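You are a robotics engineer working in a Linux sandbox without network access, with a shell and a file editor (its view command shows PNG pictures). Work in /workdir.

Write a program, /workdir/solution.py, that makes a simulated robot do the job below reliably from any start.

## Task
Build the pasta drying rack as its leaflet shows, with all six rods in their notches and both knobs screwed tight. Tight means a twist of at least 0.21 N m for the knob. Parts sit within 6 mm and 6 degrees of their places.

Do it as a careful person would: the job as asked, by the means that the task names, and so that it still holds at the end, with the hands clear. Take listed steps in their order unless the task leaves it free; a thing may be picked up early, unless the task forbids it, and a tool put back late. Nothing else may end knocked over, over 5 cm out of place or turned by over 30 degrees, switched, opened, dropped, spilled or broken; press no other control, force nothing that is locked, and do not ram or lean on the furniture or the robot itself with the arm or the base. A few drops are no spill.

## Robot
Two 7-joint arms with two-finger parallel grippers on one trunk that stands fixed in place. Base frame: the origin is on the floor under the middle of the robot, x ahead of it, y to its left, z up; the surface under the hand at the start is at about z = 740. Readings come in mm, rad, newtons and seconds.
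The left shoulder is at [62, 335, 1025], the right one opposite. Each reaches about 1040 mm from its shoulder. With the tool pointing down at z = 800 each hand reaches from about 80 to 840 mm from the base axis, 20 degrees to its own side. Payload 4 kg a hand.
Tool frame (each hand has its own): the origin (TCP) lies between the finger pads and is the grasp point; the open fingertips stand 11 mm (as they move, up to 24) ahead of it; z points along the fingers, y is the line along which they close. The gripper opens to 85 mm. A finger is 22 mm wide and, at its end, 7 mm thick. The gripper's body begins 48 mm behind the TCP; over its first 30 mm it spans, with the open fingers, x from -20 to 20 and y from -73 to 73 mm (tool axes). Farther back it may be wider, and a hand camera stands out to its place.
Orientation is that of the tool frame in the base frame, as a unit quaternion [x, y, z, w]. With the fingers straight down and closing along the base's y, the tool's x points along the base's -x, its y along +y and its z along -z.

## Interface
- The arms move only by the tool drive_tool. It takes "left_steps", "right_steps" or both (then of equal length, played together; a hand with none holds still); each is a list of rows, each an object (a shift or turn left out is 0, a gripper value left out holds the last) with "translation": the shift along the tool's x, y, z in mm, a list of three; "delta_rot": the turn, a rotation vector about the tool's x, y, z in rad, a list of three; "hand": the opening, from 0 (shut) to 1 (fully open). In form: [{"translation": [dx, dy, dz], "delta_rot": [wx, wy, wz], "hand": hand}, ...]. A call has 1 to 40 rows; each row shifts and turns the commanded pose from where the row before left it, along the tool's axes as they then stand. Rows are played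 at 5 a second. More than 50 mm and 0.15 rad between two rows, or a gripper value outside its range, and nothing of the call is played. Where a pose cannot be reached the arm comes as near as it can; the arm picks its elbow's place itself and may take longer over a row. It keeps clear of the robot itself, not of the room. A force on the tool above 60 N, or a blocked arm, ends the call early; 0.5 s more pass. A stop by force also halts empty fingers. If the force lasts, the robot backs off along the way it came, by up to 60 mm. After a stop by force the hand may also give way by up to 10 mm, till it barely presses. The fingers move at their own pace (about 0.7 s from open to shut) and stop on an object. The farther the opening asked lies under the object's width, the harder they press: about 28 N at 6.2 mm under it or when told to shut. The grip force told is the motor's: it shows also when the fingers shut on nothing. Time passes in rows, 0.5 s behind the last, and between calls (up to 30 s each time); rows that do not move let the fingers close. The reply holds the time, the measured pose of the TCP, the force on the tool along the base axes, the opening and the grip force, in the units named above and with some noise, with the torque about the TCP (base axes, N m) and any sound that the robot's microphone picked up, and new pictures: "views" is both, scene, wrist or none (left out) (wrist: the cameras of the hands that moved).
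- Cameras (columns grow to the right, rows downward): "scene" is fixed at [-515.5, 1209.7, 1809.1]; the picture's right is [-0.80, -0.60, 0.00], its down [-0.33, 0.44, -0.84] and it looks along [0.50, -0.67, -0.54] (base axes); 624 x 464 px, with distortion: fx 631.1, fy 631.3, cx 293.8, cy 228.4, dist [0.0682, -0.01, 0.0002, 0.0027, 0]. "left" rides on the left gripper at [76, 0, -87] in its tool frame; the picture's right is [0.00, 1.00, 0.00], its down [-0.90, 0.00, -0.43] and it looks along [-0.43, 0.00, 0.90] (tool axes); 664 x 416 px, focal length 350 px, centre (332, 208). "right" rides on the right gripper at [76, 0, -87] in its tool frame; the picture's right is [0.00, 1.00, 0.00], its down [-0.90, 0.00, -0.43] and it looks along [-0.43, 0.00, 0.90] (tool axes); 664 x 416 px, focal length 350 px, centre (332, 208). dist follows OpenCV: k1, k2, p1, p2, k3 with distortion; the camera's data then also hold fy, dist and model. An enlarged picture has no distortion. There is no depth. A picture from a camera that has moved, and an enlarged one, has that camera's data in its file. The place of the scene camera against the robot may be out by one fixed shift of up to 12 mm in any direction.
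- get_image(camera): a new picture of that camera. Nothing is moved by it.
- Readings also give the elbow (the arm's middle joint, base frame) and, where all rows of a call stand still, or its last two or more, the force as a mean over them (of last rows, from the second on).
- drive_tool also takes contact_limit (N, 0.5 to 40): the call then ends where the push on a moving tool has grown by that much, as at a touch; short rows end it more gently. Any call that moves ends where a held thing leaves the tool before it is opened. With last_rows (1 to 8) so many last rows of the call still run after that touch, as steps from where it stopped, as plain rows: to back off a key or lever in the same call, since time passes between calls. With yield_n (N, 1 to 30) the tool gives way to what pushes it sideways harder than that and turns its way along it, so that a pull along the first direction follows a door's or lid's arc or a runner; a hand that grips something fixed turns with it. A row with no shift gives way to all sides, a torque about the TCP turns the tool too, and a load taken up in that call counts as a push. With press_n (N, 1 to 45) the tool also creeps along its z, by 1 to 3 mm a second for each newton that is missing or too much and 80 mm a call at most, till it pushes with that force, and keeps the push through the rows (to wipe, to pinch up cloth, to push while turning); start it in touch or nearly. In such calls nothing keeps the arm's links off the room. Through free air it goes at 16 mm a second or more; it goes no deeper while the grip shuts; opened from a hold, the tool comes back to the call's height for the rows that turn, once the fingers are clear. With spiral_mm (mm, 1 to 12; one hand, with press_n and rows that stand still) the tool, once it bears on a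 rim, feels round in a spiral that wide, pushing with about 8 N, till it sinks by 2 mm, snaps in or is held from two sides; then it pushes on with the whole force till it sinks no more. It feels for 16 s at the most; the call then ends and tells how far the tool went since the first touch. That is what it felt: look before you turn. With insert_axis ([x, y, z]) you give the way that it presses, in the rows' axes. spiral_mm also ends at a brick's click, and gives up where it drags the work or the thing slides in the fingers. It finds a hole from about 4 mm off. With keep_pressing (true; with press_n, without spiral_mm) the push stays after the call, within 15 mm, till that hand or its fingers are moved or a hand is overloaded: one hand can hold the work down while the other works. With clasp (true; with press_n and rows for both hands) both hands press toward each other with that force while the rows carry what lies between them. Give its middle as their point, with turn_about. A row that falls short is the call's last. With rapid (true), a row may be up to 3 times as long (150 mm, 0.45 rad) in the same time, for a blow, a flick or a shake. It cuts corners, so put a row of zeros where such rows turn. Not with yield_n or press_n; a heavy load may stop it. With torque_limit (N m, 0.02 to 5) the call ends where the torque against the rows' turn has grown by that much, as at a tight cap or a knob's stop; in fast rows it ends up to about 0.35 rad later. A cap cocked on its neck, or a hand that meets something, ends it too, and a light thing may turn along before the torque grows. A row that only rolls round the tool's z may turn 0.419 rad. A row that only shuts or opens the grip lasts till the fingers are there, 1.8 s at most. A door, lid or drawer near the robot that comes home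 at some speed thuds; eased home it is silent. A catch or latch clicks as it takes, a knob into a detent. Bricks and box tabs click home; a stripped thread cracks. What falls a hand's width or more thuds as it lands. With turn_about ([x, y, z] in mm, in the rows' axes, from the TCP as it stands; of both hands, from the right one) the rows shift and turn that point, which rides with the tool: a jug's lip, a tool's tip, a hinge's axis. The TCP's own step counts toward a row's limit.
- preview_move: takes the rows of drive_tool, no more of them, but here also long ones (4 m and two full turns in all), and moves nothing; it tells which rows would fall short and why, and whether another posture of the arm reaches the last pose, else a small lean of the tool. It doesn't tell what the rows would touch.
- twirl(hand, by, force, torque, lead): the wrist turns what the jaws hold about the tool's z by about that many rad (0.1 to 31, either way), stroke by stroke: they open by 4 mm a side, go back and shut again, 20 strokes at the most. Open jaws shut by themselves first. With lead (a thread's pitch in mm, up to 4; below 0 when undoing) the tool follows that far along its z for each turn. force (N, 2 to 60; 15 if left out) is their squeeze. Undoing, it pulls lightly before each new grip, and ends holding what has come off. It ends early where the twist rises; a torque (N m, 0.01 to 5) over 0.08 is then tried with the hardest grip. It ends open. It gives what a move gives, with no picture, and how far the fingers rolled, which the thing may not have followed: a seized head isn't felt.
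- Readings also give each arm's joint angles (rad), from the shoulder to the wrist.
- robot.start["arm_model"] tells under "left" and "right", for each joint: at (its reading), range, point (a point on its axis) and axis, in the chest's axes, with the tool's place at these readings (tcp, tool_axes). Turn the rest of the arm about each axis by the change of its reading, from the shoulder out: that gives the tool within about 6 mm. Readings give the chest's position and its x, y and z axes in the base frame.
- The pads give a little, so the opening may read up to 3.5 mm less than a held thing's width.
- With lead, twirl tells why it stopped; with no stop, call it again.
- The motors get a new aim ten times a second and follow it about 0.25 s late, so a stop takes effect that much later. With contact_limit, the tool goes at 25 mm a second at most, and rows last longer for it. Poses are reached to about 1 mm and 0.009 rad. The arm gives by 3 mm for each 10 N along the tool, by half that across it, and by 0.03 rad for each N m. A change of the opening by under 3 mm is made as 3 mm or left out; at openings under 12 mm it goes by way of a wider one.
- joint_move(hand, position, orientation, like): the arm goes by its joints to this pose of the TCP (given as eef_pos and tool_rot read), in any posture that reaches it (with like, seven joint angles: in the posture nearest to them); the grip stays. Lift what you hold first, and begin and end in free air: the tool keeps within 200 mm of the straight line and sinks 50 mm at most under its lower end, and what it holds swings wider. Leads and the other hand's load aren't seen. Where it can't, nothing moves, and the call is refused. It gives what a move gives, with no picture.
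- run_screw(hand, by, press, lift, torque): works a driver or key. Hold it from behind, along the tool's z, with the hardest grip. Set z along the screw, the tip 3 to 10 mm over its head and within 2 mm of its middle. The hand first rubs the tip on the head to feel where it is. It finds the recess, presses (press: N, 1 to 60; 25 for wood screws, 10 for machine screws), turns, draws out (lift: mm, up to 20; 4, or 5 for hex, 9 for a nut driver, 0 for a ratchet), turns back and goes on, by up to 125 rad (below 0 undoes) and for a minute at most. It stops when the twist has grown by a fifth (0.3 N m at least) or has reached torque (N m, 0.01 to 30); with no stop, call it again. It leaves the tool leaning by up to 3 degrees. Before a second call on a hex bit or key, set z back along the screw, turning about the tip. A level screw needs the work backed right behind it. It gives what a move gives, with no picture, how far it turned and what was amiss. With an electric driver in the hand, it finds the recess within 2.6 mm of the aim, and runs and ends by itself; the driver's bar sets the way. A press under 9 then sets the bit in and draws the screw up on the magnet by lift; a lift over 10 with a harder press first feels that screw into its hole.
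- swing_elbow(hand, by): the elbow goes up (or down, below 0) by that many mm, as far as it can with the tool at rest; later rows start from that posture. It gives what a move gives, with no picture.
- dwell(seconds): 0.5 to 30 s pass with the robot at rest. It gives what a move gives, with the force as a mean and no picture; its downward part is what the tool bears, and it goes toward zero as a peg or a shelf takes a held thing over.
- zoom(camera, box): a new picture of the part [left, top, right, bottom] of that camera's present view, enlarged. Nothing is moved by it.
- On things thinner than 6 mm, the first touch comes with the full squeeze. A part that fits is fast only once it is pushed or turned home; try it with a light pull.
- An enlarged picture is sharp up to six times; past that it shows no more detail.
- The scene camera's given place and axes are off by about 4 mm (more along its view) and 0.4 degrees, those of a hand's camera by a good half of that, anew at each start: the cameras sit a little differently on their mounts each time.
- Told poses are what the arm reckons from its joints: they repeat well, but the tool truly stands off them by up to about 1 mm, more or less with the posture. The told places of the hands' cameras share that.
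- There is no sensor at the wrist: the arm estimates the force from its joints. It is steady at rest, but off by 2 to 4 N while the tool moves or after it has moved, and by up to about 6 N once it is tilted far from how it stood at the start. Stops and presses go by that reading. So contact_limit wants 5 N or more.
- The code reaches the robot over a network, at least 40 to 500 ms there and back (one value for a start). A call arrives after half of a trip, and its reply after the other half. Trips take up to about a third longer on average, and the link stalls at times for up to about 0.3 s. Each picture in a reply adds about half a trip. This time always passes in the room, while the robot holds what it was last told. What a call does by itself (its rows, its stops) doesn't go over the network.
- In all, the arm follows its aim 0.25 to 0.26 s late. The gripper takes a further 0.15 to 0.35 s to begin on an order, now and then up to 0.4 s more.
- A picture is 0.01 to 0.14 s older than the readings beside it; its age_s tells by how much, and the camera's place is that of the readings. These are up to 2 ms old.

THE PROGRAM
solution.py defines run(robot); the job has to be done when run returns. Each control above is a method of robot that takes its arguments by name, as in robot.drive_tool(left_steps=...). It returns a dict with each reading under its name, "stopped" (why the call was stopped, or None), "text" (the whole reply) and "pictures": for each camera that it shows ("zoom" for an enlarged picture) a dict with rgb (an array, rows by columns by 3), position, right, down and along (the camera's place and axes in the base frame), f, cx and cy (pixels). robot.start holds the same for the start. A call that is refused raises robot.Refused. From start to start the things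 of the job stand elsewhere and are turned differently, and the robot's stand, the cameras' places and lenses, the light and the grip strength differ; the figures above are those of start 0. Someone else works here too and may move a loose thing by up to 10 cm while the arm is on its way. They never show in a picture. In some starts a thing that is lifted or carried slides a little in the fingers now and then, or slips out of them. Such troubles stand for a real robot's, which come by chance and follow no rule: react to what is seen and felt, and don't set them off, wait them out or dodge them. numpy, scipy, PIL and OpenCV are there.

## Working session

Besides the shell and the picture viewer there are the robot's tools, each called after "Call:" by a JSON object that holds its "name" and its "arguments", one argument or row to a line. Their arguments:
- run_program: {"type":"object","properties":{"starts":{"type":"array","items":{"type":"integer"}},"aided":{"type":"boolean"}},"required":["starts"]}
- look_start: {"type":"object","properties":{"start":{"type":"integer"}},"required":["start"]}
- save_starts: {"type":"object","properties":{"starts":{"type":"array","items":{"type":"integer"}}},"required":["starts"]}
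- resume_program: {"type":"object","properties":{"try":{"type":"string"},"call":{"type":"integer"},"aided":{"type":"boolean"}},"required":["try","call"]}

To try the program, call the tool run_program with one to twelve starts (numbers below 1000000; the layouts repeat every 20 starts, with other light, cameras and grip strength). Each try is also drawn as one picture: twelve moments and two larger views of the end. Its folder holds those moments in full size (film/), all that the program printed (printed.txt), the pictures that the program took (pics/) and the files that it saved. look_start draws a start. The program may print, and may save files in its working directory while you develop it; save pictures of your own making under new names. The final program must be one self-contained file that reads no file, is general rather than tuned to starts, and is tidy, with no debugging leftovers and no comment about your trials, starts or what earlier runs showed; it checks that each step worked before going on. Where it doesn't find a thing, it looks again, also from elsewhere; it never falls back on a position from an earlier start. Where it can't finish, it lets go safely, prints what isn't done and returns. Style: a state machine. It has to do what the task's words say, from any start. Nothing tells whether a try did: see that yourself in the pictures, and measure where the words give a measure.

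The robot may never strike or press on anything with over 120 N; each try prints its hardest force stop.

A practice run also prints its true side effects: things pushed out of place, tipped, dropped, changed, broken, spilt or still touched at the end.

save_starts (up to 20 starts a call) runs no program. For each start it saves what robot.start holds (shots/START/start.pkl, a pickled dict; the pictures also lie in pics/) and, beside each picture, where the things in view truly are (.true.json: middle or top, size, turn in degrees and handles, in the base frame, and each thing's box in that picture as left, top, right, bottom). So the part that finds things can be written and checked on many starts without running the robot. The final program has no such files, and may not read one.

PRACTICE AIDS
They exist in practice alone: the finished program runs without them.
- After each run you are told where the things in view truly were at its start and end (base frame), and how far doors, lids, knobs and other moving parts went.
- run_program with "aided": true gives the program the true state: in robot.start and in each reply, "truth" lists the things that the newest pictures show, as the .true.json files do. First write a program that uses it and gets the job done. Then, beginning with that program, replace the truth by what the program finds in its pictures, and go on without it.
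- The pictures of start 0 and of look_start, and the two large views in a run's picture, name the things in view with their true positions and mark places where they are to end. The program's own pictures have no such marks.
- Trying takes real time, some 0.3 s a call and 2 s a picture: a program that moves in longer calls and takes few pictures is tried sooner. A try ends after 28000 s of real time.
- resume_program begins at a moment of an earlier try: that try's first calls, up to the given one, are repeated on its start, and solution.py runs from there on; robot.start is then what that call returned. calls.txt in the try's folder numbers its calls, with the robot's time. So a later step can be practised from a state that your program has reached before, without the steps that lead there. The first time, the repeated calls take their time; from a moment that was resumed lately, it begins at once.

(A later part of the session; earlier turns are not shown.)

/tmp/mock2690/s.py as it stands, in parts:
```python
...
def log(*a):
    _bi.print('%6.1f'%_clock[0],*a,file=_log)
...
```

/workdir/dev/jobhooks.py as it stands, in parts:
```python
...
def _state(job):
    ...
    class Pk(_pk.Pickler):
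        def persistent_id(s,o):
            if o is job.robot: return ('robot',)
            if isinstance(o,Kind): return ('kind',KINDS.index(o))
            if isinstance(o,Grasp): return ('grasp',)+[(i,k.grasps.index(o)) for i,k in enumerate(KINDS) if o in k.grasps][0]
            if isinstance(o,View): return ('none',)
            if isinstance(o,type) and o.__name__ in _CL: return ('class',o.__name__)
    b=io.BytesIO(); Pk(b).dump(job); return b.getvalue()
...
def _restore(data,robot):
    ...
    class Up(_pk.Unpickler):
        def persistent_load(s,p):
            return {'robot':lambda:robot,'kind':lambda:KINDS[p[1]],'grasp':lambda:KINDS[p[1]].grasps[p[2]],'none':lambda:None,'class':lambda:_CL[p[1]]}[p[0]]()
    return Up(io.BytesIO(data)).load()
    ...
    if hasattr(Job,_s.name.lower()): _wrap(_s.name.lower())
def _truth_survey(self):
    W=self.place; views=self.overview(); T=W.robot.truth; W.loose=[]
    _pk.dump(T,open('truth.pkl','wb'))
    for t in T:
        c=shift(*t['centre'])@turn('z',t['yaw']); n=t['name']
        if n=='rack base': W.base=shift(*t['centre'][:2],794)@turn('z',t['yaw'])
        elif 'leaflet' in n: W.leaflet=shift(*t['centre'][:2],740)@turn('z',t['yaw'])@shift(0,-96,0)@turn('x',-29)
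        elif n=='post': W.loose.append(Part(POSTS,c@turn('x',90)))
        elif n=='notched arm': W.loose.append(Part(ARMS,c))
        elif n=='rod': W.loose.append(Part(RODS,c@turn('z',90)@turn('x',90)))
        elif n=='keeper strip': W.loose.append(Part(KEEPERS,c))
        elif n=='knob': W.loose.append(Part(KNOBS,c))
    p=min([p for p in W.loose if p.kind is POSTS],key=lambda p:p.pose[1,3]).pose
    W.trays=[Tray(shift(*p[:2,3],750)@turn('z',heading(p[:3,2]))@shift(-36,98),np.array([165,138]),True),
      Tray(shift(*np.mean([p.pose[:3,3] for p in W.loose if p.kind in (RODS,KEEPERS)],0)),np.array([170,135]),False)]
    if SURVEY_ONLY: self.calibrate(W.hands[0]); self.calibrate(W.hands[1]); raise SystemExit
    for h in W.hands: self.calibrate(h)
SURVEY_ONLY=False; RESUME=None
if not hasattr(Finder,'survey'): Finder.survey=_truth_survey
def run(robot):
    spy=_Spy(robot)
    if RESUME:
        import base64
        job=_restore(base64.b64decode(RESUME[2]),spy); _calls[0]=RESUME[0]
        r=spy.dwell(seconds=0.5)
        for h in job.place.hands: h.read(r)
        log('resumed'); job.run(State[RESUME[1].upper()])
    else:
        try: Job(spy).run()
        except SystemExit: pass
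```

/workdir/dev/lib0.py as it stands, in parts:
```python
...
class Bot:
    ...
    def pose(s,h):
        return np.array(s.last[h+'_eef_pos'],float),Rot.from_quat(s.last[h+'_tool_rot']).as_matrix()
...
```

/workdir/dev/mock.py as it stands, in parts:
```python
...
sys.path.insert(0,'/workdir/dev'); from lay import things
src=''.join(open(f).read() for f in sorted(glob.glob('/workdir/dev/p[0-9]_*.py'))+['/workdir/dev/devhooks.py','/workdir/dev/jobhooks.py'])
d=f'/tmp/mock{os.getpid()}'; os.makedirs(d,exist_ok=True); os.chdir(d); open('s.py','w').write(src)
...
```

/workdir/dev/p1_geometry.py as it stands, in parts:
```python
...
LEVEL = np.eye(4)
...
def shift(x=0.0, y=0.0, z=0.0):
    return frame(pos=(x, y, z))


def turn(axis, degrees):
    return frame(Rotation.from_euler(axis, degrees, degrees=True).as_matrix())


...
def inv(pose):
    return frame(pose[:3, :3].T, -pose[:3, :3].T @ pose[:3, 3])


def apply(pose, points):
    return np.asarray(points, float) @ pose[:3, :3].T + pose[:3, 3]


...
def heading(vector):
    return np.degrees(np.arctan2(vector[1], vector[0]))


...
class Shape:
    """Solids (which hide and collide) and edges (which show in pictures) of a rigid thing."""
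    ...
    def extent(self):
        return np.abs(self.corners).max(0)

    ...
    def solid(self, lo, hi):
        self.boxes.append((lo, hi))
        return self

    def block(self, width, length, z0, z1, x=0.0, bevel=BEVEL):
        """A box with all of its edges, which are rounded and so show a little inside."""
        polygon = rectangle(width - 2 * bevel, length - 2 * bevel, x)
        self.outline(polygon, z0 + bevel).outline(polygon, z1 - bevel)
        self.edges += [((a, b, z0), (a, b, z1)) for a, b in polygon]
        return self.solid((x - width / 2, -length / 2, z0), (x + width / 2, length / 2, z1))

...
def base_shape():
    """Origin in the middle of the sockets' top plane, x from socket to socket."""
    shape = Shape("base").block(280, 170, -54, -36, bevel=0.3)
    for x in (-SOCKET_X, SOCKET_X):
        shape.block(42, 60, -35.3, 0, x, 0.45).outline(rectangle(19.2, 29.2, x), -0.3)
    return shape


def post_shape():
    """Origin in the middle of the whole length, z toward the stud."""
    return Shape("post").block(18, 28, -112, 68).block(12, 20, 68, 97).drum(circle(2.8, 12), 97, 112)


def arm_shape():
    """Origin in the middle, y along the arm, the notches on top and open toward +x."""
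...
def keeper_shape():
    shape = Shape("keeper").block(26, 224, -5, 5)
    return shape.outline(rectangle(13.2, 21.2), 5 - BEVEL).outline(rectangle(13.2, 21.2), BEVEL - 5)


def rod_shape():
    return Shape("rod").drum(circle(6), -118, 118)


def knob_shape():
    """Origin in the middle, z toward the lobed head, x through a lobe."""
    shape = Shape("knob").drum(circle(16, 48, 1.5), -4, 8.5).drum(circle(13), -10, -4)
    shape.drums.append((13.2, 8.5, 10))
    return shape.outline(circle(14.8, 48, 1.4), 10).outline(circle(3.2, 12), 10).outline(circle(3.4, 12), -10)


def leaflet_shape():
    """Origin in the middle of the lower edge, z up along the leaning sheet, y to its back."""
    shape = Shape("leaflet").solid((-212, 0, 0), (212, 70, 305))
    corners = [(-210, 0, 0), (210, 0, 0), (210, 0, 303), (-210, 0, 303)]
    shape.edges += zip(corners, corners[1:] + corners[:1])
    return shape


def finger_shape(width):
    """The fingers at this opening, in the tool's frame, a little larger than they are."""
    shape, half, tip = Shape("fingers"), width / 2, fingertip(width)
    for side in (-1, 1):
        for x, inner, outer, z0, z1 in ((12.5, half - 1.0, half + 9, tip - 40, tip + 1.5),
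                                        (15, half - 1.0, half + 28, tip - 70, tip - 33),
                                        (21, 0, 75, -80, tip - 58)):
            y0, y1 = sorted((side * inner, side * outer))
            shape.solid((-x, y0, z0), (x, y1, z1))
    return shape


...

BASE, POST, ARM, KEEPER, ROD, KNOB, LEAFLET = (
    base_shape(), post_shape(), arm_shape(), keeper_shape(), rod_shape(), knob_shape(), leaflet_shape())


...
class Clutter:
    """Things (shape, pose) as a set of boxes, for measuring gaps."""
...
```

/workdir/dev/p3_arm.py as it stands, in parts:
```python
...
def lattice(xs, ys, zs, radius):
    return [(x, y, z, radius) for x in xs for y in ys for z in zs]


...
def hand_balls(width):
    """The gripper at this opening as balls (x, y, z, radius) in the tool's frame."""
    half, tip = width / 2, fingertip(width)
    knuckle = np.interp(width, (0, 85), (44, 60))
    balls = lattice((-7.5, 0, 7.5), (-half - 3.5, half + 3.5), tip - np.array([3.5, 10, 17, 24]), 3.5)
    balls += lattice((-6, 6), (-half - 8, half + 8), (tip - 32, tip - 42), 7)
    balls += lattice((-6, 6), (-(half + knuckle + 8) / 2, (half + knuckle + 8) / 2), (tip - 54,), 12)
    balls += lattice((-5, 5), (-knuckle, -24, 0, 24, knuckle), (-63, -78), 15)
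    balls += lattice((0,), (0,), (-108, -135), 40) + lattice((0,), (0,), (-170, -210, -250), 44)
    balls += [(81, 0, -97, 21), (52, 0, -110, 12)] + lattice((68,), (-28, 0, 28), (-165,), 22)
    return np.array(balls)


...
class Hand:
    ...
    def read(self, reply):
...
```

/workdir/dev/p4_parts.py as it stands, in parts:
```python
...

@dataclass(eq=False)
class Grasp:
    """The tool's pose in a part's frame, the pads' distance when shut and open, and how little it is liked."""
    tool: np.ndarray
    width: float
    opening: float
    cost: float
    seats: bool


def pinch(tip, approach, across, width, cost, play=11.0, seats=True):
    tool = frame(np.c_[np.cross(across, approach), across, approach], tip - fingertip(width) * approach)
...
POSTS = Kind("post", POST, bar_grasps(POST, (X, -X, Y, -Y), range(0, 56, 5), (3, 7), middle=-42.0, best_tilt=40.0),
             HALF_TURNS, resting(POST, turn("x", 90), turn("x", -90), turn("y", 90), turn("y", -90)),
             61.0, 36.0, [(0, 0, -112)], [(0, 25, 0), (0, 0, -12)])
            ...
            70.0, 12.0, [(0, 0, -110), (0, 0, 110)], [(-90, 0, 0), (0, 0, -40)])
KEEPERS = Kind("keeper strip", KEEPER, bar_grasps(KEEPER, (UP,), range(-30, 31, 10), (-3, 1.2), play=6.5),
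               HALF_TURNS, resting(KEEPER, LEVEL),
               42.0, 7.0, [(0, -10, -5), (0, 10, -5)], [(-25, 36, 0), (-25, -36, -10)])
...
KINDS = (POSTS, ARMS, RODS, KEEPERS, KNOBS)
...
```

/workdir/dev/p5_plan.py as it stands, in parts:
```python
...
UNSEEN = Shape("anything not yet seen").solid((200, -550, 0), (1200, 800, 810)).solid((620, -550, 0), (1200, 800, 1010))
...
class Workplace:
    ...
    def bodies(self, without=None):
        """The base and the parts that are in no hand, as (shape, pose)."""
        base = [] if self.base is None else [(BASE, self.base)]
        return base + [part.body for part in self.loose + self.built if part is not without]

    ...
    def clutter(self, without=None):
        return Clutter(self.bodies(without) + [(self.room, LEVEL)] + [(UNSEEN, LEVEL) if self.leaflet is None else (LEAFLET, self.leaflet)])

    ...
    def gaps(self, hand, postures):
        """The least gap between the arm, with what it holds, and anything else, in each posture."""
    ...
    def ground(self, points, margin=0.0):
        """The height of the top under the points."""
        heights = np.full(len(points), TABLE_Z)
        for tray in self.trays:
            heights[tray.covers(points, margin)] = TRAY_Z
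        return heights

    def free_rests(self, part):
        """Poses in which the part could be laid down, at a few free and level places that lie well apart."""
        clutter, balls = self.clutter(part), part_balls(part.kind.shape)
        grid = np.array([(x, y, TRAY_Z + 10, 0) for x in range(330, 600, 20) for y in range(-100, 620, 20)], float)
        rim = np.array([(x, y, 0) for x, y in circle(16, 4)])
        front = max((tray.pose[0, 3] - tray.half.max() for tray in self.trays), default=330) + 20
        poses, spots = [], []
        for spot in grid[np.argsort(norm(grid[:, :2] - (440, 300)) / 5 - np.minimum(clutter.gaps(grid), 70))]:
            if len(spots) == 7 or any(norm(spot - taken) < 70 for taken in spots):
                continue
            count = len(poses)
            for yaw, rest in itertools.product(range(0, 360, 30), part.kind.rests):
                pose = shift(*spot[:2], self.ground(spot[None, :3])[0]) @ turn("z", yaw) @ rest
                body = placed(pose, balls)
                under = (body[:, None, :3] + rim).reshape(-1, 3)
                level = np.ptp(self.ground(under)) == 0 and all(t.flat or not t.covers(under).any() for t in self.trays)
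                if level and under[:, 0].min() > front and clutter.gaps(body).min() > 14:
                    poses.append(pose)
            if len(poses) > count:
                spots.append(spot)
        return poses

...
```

View /workdir/dev/m1.png

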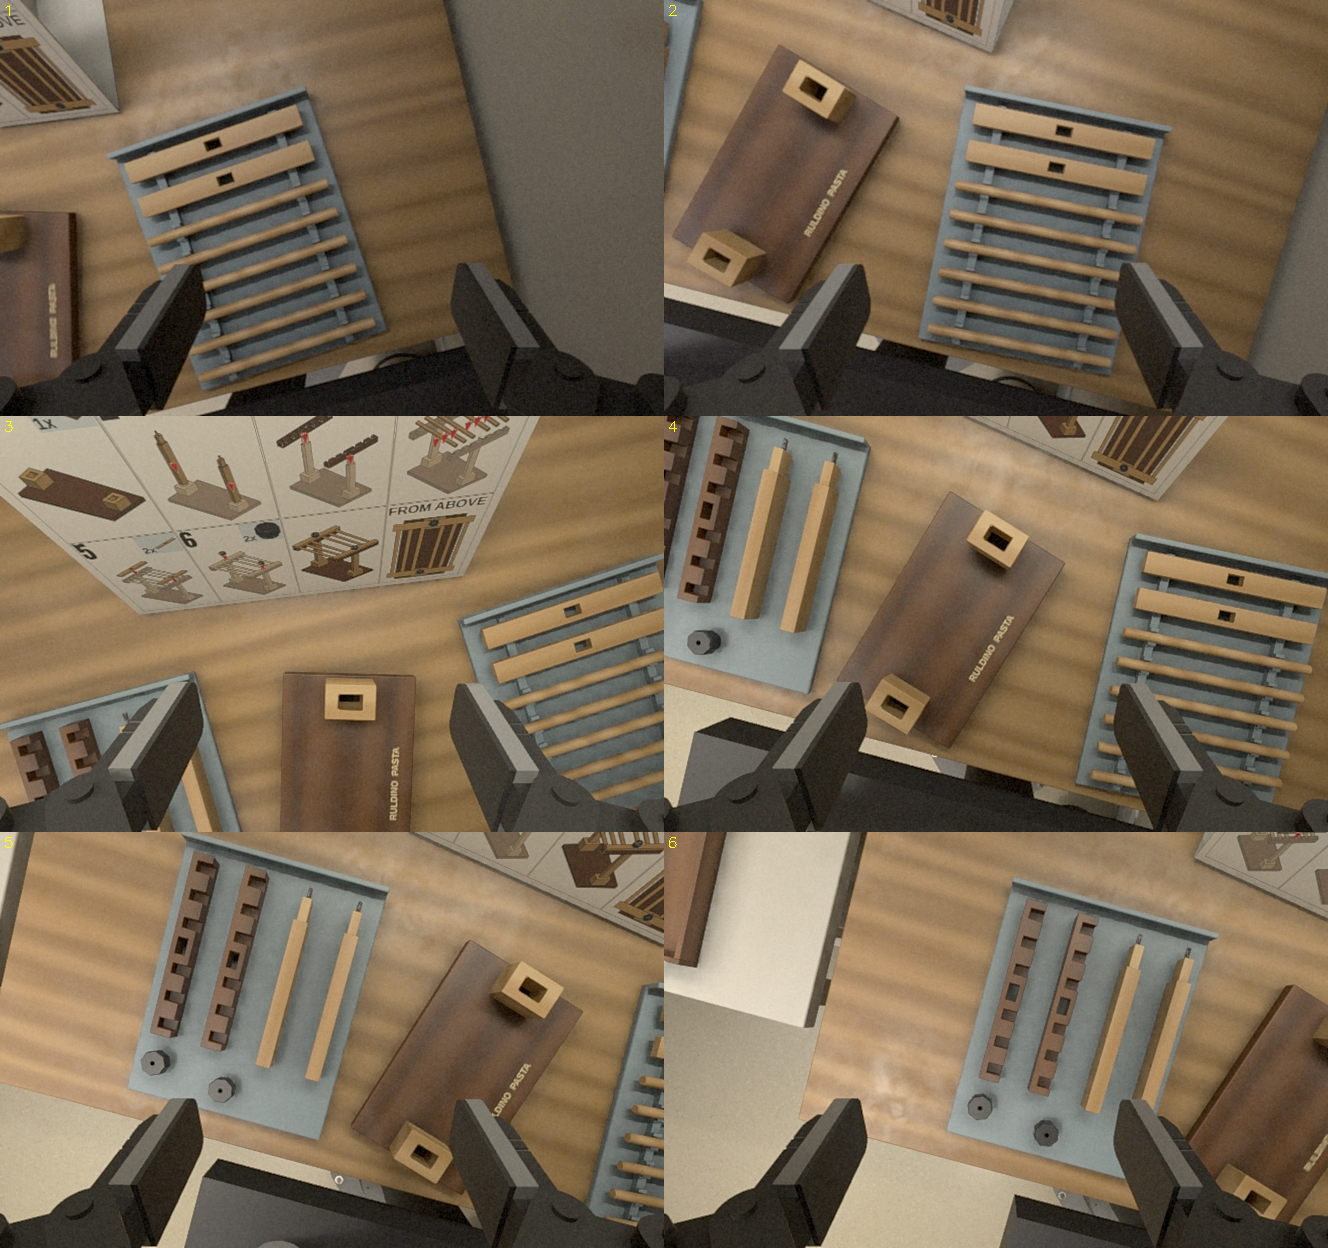

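```bash
cd /workdir; python3 - <<'E'
def sub(f,a,b):
    s=open(f).read(); assert s.count(a)==1,(f,a,s.count(a)); open(f,'w').write(s.replace(a,b))
sub('dev/p1_geometry.py','''def leaflet_shape():''','''def board_shape():
    """A board that the parts come on. Origin in the middle of its top, x toward its rim."""
    return Shape("board").block(330, 260, -10, 0, bevel=0.4).block(6, 260, 0, 16, 162, 0.4)


def fence_shape(cradles):
    """What stands up from a board: the rim and, on the one for the rods, two rails of cradles."""
    shape = Shape("fence").solid((159, -130, 0), (165, 130, 16))
    for y in (-78, 78) if cradles else ():
        shape.solid((-155, y - 6, 0), (152, y + 6, 8)).solid((-155, y - 6, 0), (58, y + 6, 15))
    return shape


def leaflet_shape():''')
sub('dev/p1_geometry.py','''BASE, POST, ARM, KEEPER, ROD, KNOB, LEAFLET = (
    base_shape(), post_shape(), arm_shape(), keeper_shape(), rod_shape(), knob_shape(), leaflet_shape())
''','''BASE, POST, ARM, KEEPER, ROD, KNOB = base_shape(), post_shape(), arm_shape(), keeper_shape(), rod_shape(), knob_shape()
BOARD, RIM, CRADLES, LEAFLET = board_shape(), fence_shape(False), fence_shape(True), leaflet_shape()
''')
sub('dev/p1_geometry.py','''(15, half - 1.0, half + 28, tip - 70, tip - 33),''','''(9, half, half + 15, tip - 40, tip - 4),
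                                        (15, half - 1.0, half + 28, tip - 70, tip - 33),''')
sub('dev/p3_arm.py','''    balls += lattice((-6, 6), (-half - 8, half + 8), (tip - 32, tip - 42), 7)
''','''    balls += lattice((-4, 4), (-half - 10, half + 10), tip - np.array([8.5, 15, 23]), 3.5)
    balls += lattice((-6, 6), (-half - 8, half + 8), (tip - 32, tip - 42), 7)
''')
s=open('dev/p4_parts.py').read()
a=s.index('@dataclass\nclass Tray'); b=s.index('@dataclass(eq=False)\nclass Slot')
s=s[:a]+'''@dataclass
class Tray:
    """One of the blue boards that the parts come on."""
    pose: np.ndarray
    fence: Shape

    def covers(self, points, margin=0.0):
        return (np.abs(apply(inv(self.pose), points)[:, :2]) < BOARD.extent[:2] + margin).all(1)


'''+s[b:]
s=s.replace('(-3, 1.2),','(-3, 1.2, 3),')
open('dev/p4_parts.py','w').write(s)
sub('dev/p5_plan.py','''        return Clutter(self.bodies(without) + [(self.room, LEVEL)] + [(UNSEEN, LEVEL) if self.leaflet is None else (LEAFLET, self.leaflet)])''',
'''        fixed = [(tray.fence, tray.pose) for tray in self.trays] + [(self.room, LEVEL)]
        fixed.append((UNSEEN, LEVEL) if self.leaflet is None else (LEAFLET, self.leaflet))
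        return Clutter(self.bodies(without) + fixed)''')
sub('dev/p5_plan.py','''                level = np.ptp(self.ground(under)) == 0 and all(t.flat or not t.covers(under).any() for t in self.trays)
                if level and under[:, 0].min() > front and clutter.gaps(body).min() > 14:''','''                if np.ptp(self.ground(under)) == 0 and under[:, 0].min() > front and clutter.gaps(body).min() > 14:''')
sub('dev/p5_plan.py','''tray.pose[0, 3] - tray.half.max() for''','''tray.pose[0, 3] - BOARD.extent[0] for''')
s=open('dev/jobhooks.py').read()
a=s.index('    p=min([p for p in W.loose if p.kind is POSTS]'); b=s.index('    if SURVEY_ONLY')
s=s[:a]+'    W.trays=_truth_trays(T,W)\n'+s[b:]
s=s.replace('def _truth_survey(','''def _truth_trays(T,W):
    out=[Tray(shift(*t['centre'][:2],750)@turn('z',t['yaw']+90),CRADLES if 'rod' in t['name'] else RIM) for t in T if 'board' in t['name']]
    if not any(t.fence is RIM for t in out):
        p=min([p for p in W.loose if p.kind is POSTS],key=lambda p:p.pose[1,3]).pose
        out.append(Tray(shift(*p[:2,3],750)@turn('z',heading(p[:3,2]))@shift(-27,100),RIM))
    if not any(t.fence is CRADLES for t in out):
        p=max([p for p in W.loose if p.kind is KEEPERS],key=lambda p:p.pose[0,3]).pose
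        out.append(Tray(shift(*p[:2,3],750)@turn('z',heading(p[:3,0]*np.sign(p[0,0])))@shift(-133.3,0),CRADLES))
    return out
def _truth_survey(''')
s=s.replace("        log('resumed');","        if PRE: PRE(job)\n        log('resumed');").replace("RESUME=None","RESUME=None; PRE=None")
s=s.replace("if isinstance(o,View): return ('none',)","if isinstance(o,View): return ('none',)\n            if isinstance(o,Shape) and o in _SH.values(): return ('shape',[k for k in _SH if _SH[k] is o][0])").replace("'none':lambda:None,","'none':lambda:None,'shape':lambda:_SH[p[1]],")
s=s.replace("_CL={","_SH={k:v for k,v in globals().items() if isinstance(v,Shape)}\n_CL={")
s=s.replace("('grasp',)+[(i,k.grasps.index(o)) for i,k in enumerate(KINDS) if o in k.grasps][0]","('grasp',)+[(i,k.grasps.index(o)) for i,k in enumerate(KINDS) if o in k.grasps][0]")
open('dev/jobhooks.py','w').write(s)
open('dev/pre.py','w').write('''
def PRE(job):
    job.place.trays=[Tray(shift(404,-162,750)@turn('z',3.7),CRADLES),Tray(shift(419,455,750),RIM)]
''')
E
export OMP_NUM_THREADS=1; timeout 500 python3 dev/mock.py 15 | tail -3; grep "STATE pick" /tmp/mock*/log.txt -h | tail -14 | cut -c1-120;  dev/resume.sh runs/011_start15/s0570_choose.pkl dev/pre.py
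```

```text
knob over seat 0.0 [0 0 0]
knob over seat 0.0 [0 0 0] tight
15 sim 910 s, calls 635, pics 116, real 13 s, built 14 /tmp/mock2817
 125.6 STATE pick call 58 post left tilt 40/50 [446.0, 417.0, 764.0] [90.0, 0.0, 90.0] -> [284.5, 202.7, 870.0] [164.0, 
 181.9 STATE pick call 99 post left tilt 40/50 [446.0, 355.0, 764.0] [90.0, 0.0, 90.0] -> [505.5, 139.3, 870.0] [164.0, 
 245.2 STATE pick call 142 notched arm left tilt 0/0 [449.0, 549.0, 761.0] [-90.0, 0.0, 0.0] -> [505.5, 139.3, 949.0] [1
 296.0 STATE pick call 183 notched arm left tilt 0/0 [449.0, 485.0, 761.0] [-90.0, 0.0, 0.0] -> [284.5, 202.7, 949.0] [-
 349.5 STATE pick call 224 rod left tilt 0/0 [448.0, -160.0, 764.0] [4.0, 0.0, 90.0] -> [387.3, 144.1, 954.0] [74.0, -0.
 400.7 STATE pick call 265 rod left tilt 0/0 [411.0, -162.0, 764.0] [4.0, 0.0, 90.0] -> [402.7, 197.9, 954.0] [74.0, -0.
 444.1 STATE pick call 304 rod left tilt 0/0 [263.0, -171.0, 764.0] [4.0, 0.0, 90.0] -> [377.9, 111.4, 954.0] [74.0, -0.
 486.6 STATE pick call 343 rod left tilt 0/0 [300.0, -169.0, 764.0] [4.0, 0.0, 90.0] -> [412.1, 230.6, 954.0] [74.0, -0.
 530.4 STATE pick call 382 rod left tilt 0/0 [374.0, -164.0, 764.0] [4.0, 0.0, 90.0] -> [368.5, 78.7, 954.0] [74.0, -0.0
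 573.5 STATE pick call 421 rod left tilt 0/0 [337.0, -166.0, 764.0] [4.0, 0.0, 90.0] -> [421.5, 263.3, 954.0] [74.0, -0.
 617.7 STATE pick call 460 keeper strip left tilt 0/0 [492.0, -157.0, 763.0] [-176.0, 0.0, 0.0] -> [505.5, 139.3, 965.0]
 667.8 STATE pick call 501 keeper strip right tilt 10/10 [537.0, -154.0, 763.0] [-176.0, 0.0, 0.0] -> [284.5, 202.7, 965
 730.6 STATE pick call 544 knob left tilt 0/0 [301.0, 550.0, 760.0] [-45.0, 0.0, 0.0] -> [505.5, 139.3, 980.0] [-61.0, 0
 813.1 STATE pick call 588 knob left tilt 0/0 [290.0, 461.0, 760.0] [-149.0, 0.0, 0.0] -> [284.5, 202.7, 980.0] [29.0, 0
```

Call:
{"name": "resume_program", "arguments": {
  "try": "runs/011_start15",
  "call": 570,
  "aided": true
}}

```text
start 15: the program ran to its end; ended at 1429 s after 226 calls; force stops 0; side effects: none; picture: runs/014_start15/film.png
truly, at the start (base frame, mm): rack base middle [395.0, 171.0, 767.0], turned -16.0 degrees; post middle [446.0, 355.0, 764.0], turned 90.0 degrees; notched arm middle [449.0, 485.0, 761.0], turned -90.0 degrees; keeper strip middle [492.0, -157.0, 763.0], turned -176.0 degrees; post middle [446.0, 417.0, 764.0], turned 90.0 degrees; notched arm middle [449.0, 549.0, 761.0], turned -90.0 degrees; keeper strip middle [537.0, -154.0, 763.0], turned -176.0 degrees; rod middle [263.0, -171.0, 764.0], turned -86.0 degrees; rod middle [300.0, -169.0, 764.0], turned -86.0 degrees; rod middle [337.0, -166.0, 764.0], turned -86.0 degrees; rod middle [374.0, -164.0, 764.0], turned -86.0 degrees; rod middle [411.0, -162.0, 764.0], turned -86.0 degrees; rod middle [448.0, -160.0, 764.0], turned -86.0 degrees; knob middle [301.0, 550.0, 760.0], turned -45.0 degrees; knob middle [290.0, 461.0, 760.0], turned -149.0 degrees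; pasta rack leaflet middle [738.0, 151.0, 873.0], turned -98.0 degrees
truly, at the end (base frame, mm): rack base middle [395.0, 171.0, 767.0], turned -16.0 degrees; post middle [505.0, 138.0, 870.0], turned 163.0 degrees; notched arm middle [284.0, 203.0, 949.0], turned -15.0 degrees; keeper strip middle [284.0, 203.0, 965.0], turned 165.0 degrees; post middle [284.0, 203.0, 870.0], turned 164.0 degrees; notched arm middle [505.0, 138.0, 949.0], turned 164.0 degrees; keeper strip middle [505.0, 138.0, 965.0], turned -16.0 degrees; rod middle [412.0, 230.0, 953.0], turned -16.0 degrees; rod middle [377.0, 111.0, 953.0], turned -17.0 degrees; rod middle [368.0, 78.0, 953.0], turned -17.0 degrees; rod middle [423.0, 262.0, 953.0], turned -17.0 degrees; rod middle [402.0, 197.0, 953.0], turned -17.0 degrees; rod middle [386.0, 144.0, 953.0], turned -17.0 degrees; knob middle [505.0, 138.0, 980.0], turned -85.0 degrees; knob middle [284.0, 203.0, 980.0], turned 4.0 degrees
knob over seat 1.2406416873673152 [-0.79 -0.52 -0.89]
knob over seat -0.059358312632639354 [ 0.9  -0.9   1.35] None
knob over seat -0.059358312632639354 [-0.46 -0.69 -1.36] None
knob over seat -0.8593583126327076 [-0.22 -0.51 -0.32] None
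knob over seat -1.7593583126326848 [ 1.13 -1.91 -0.26] None
knob over seat -2.0593583126326394 [-0.27 -1.12 -0.2 ] the twist at the wrist rose to the torque asked for
knob over seat 6.00089951795826 [ 0.77 -0.2  -0.43]
knob over seat 4.600899517958283 [ 0.39 -2.11  0.34] None
knob over seat 4.00089951795826 [ 1.33 -0.06  0.64] None
knob over seat 4.00089951795826 [-0.76 -1.23 -0.37] None
knob over seat 3.400899517958237 [ 0.2  -1.8   0.89] None
knob over seat 3.3008995179582143 [ 1.91 -1.57 -0.17] the twist at the wrist rose to the torque asked for
```

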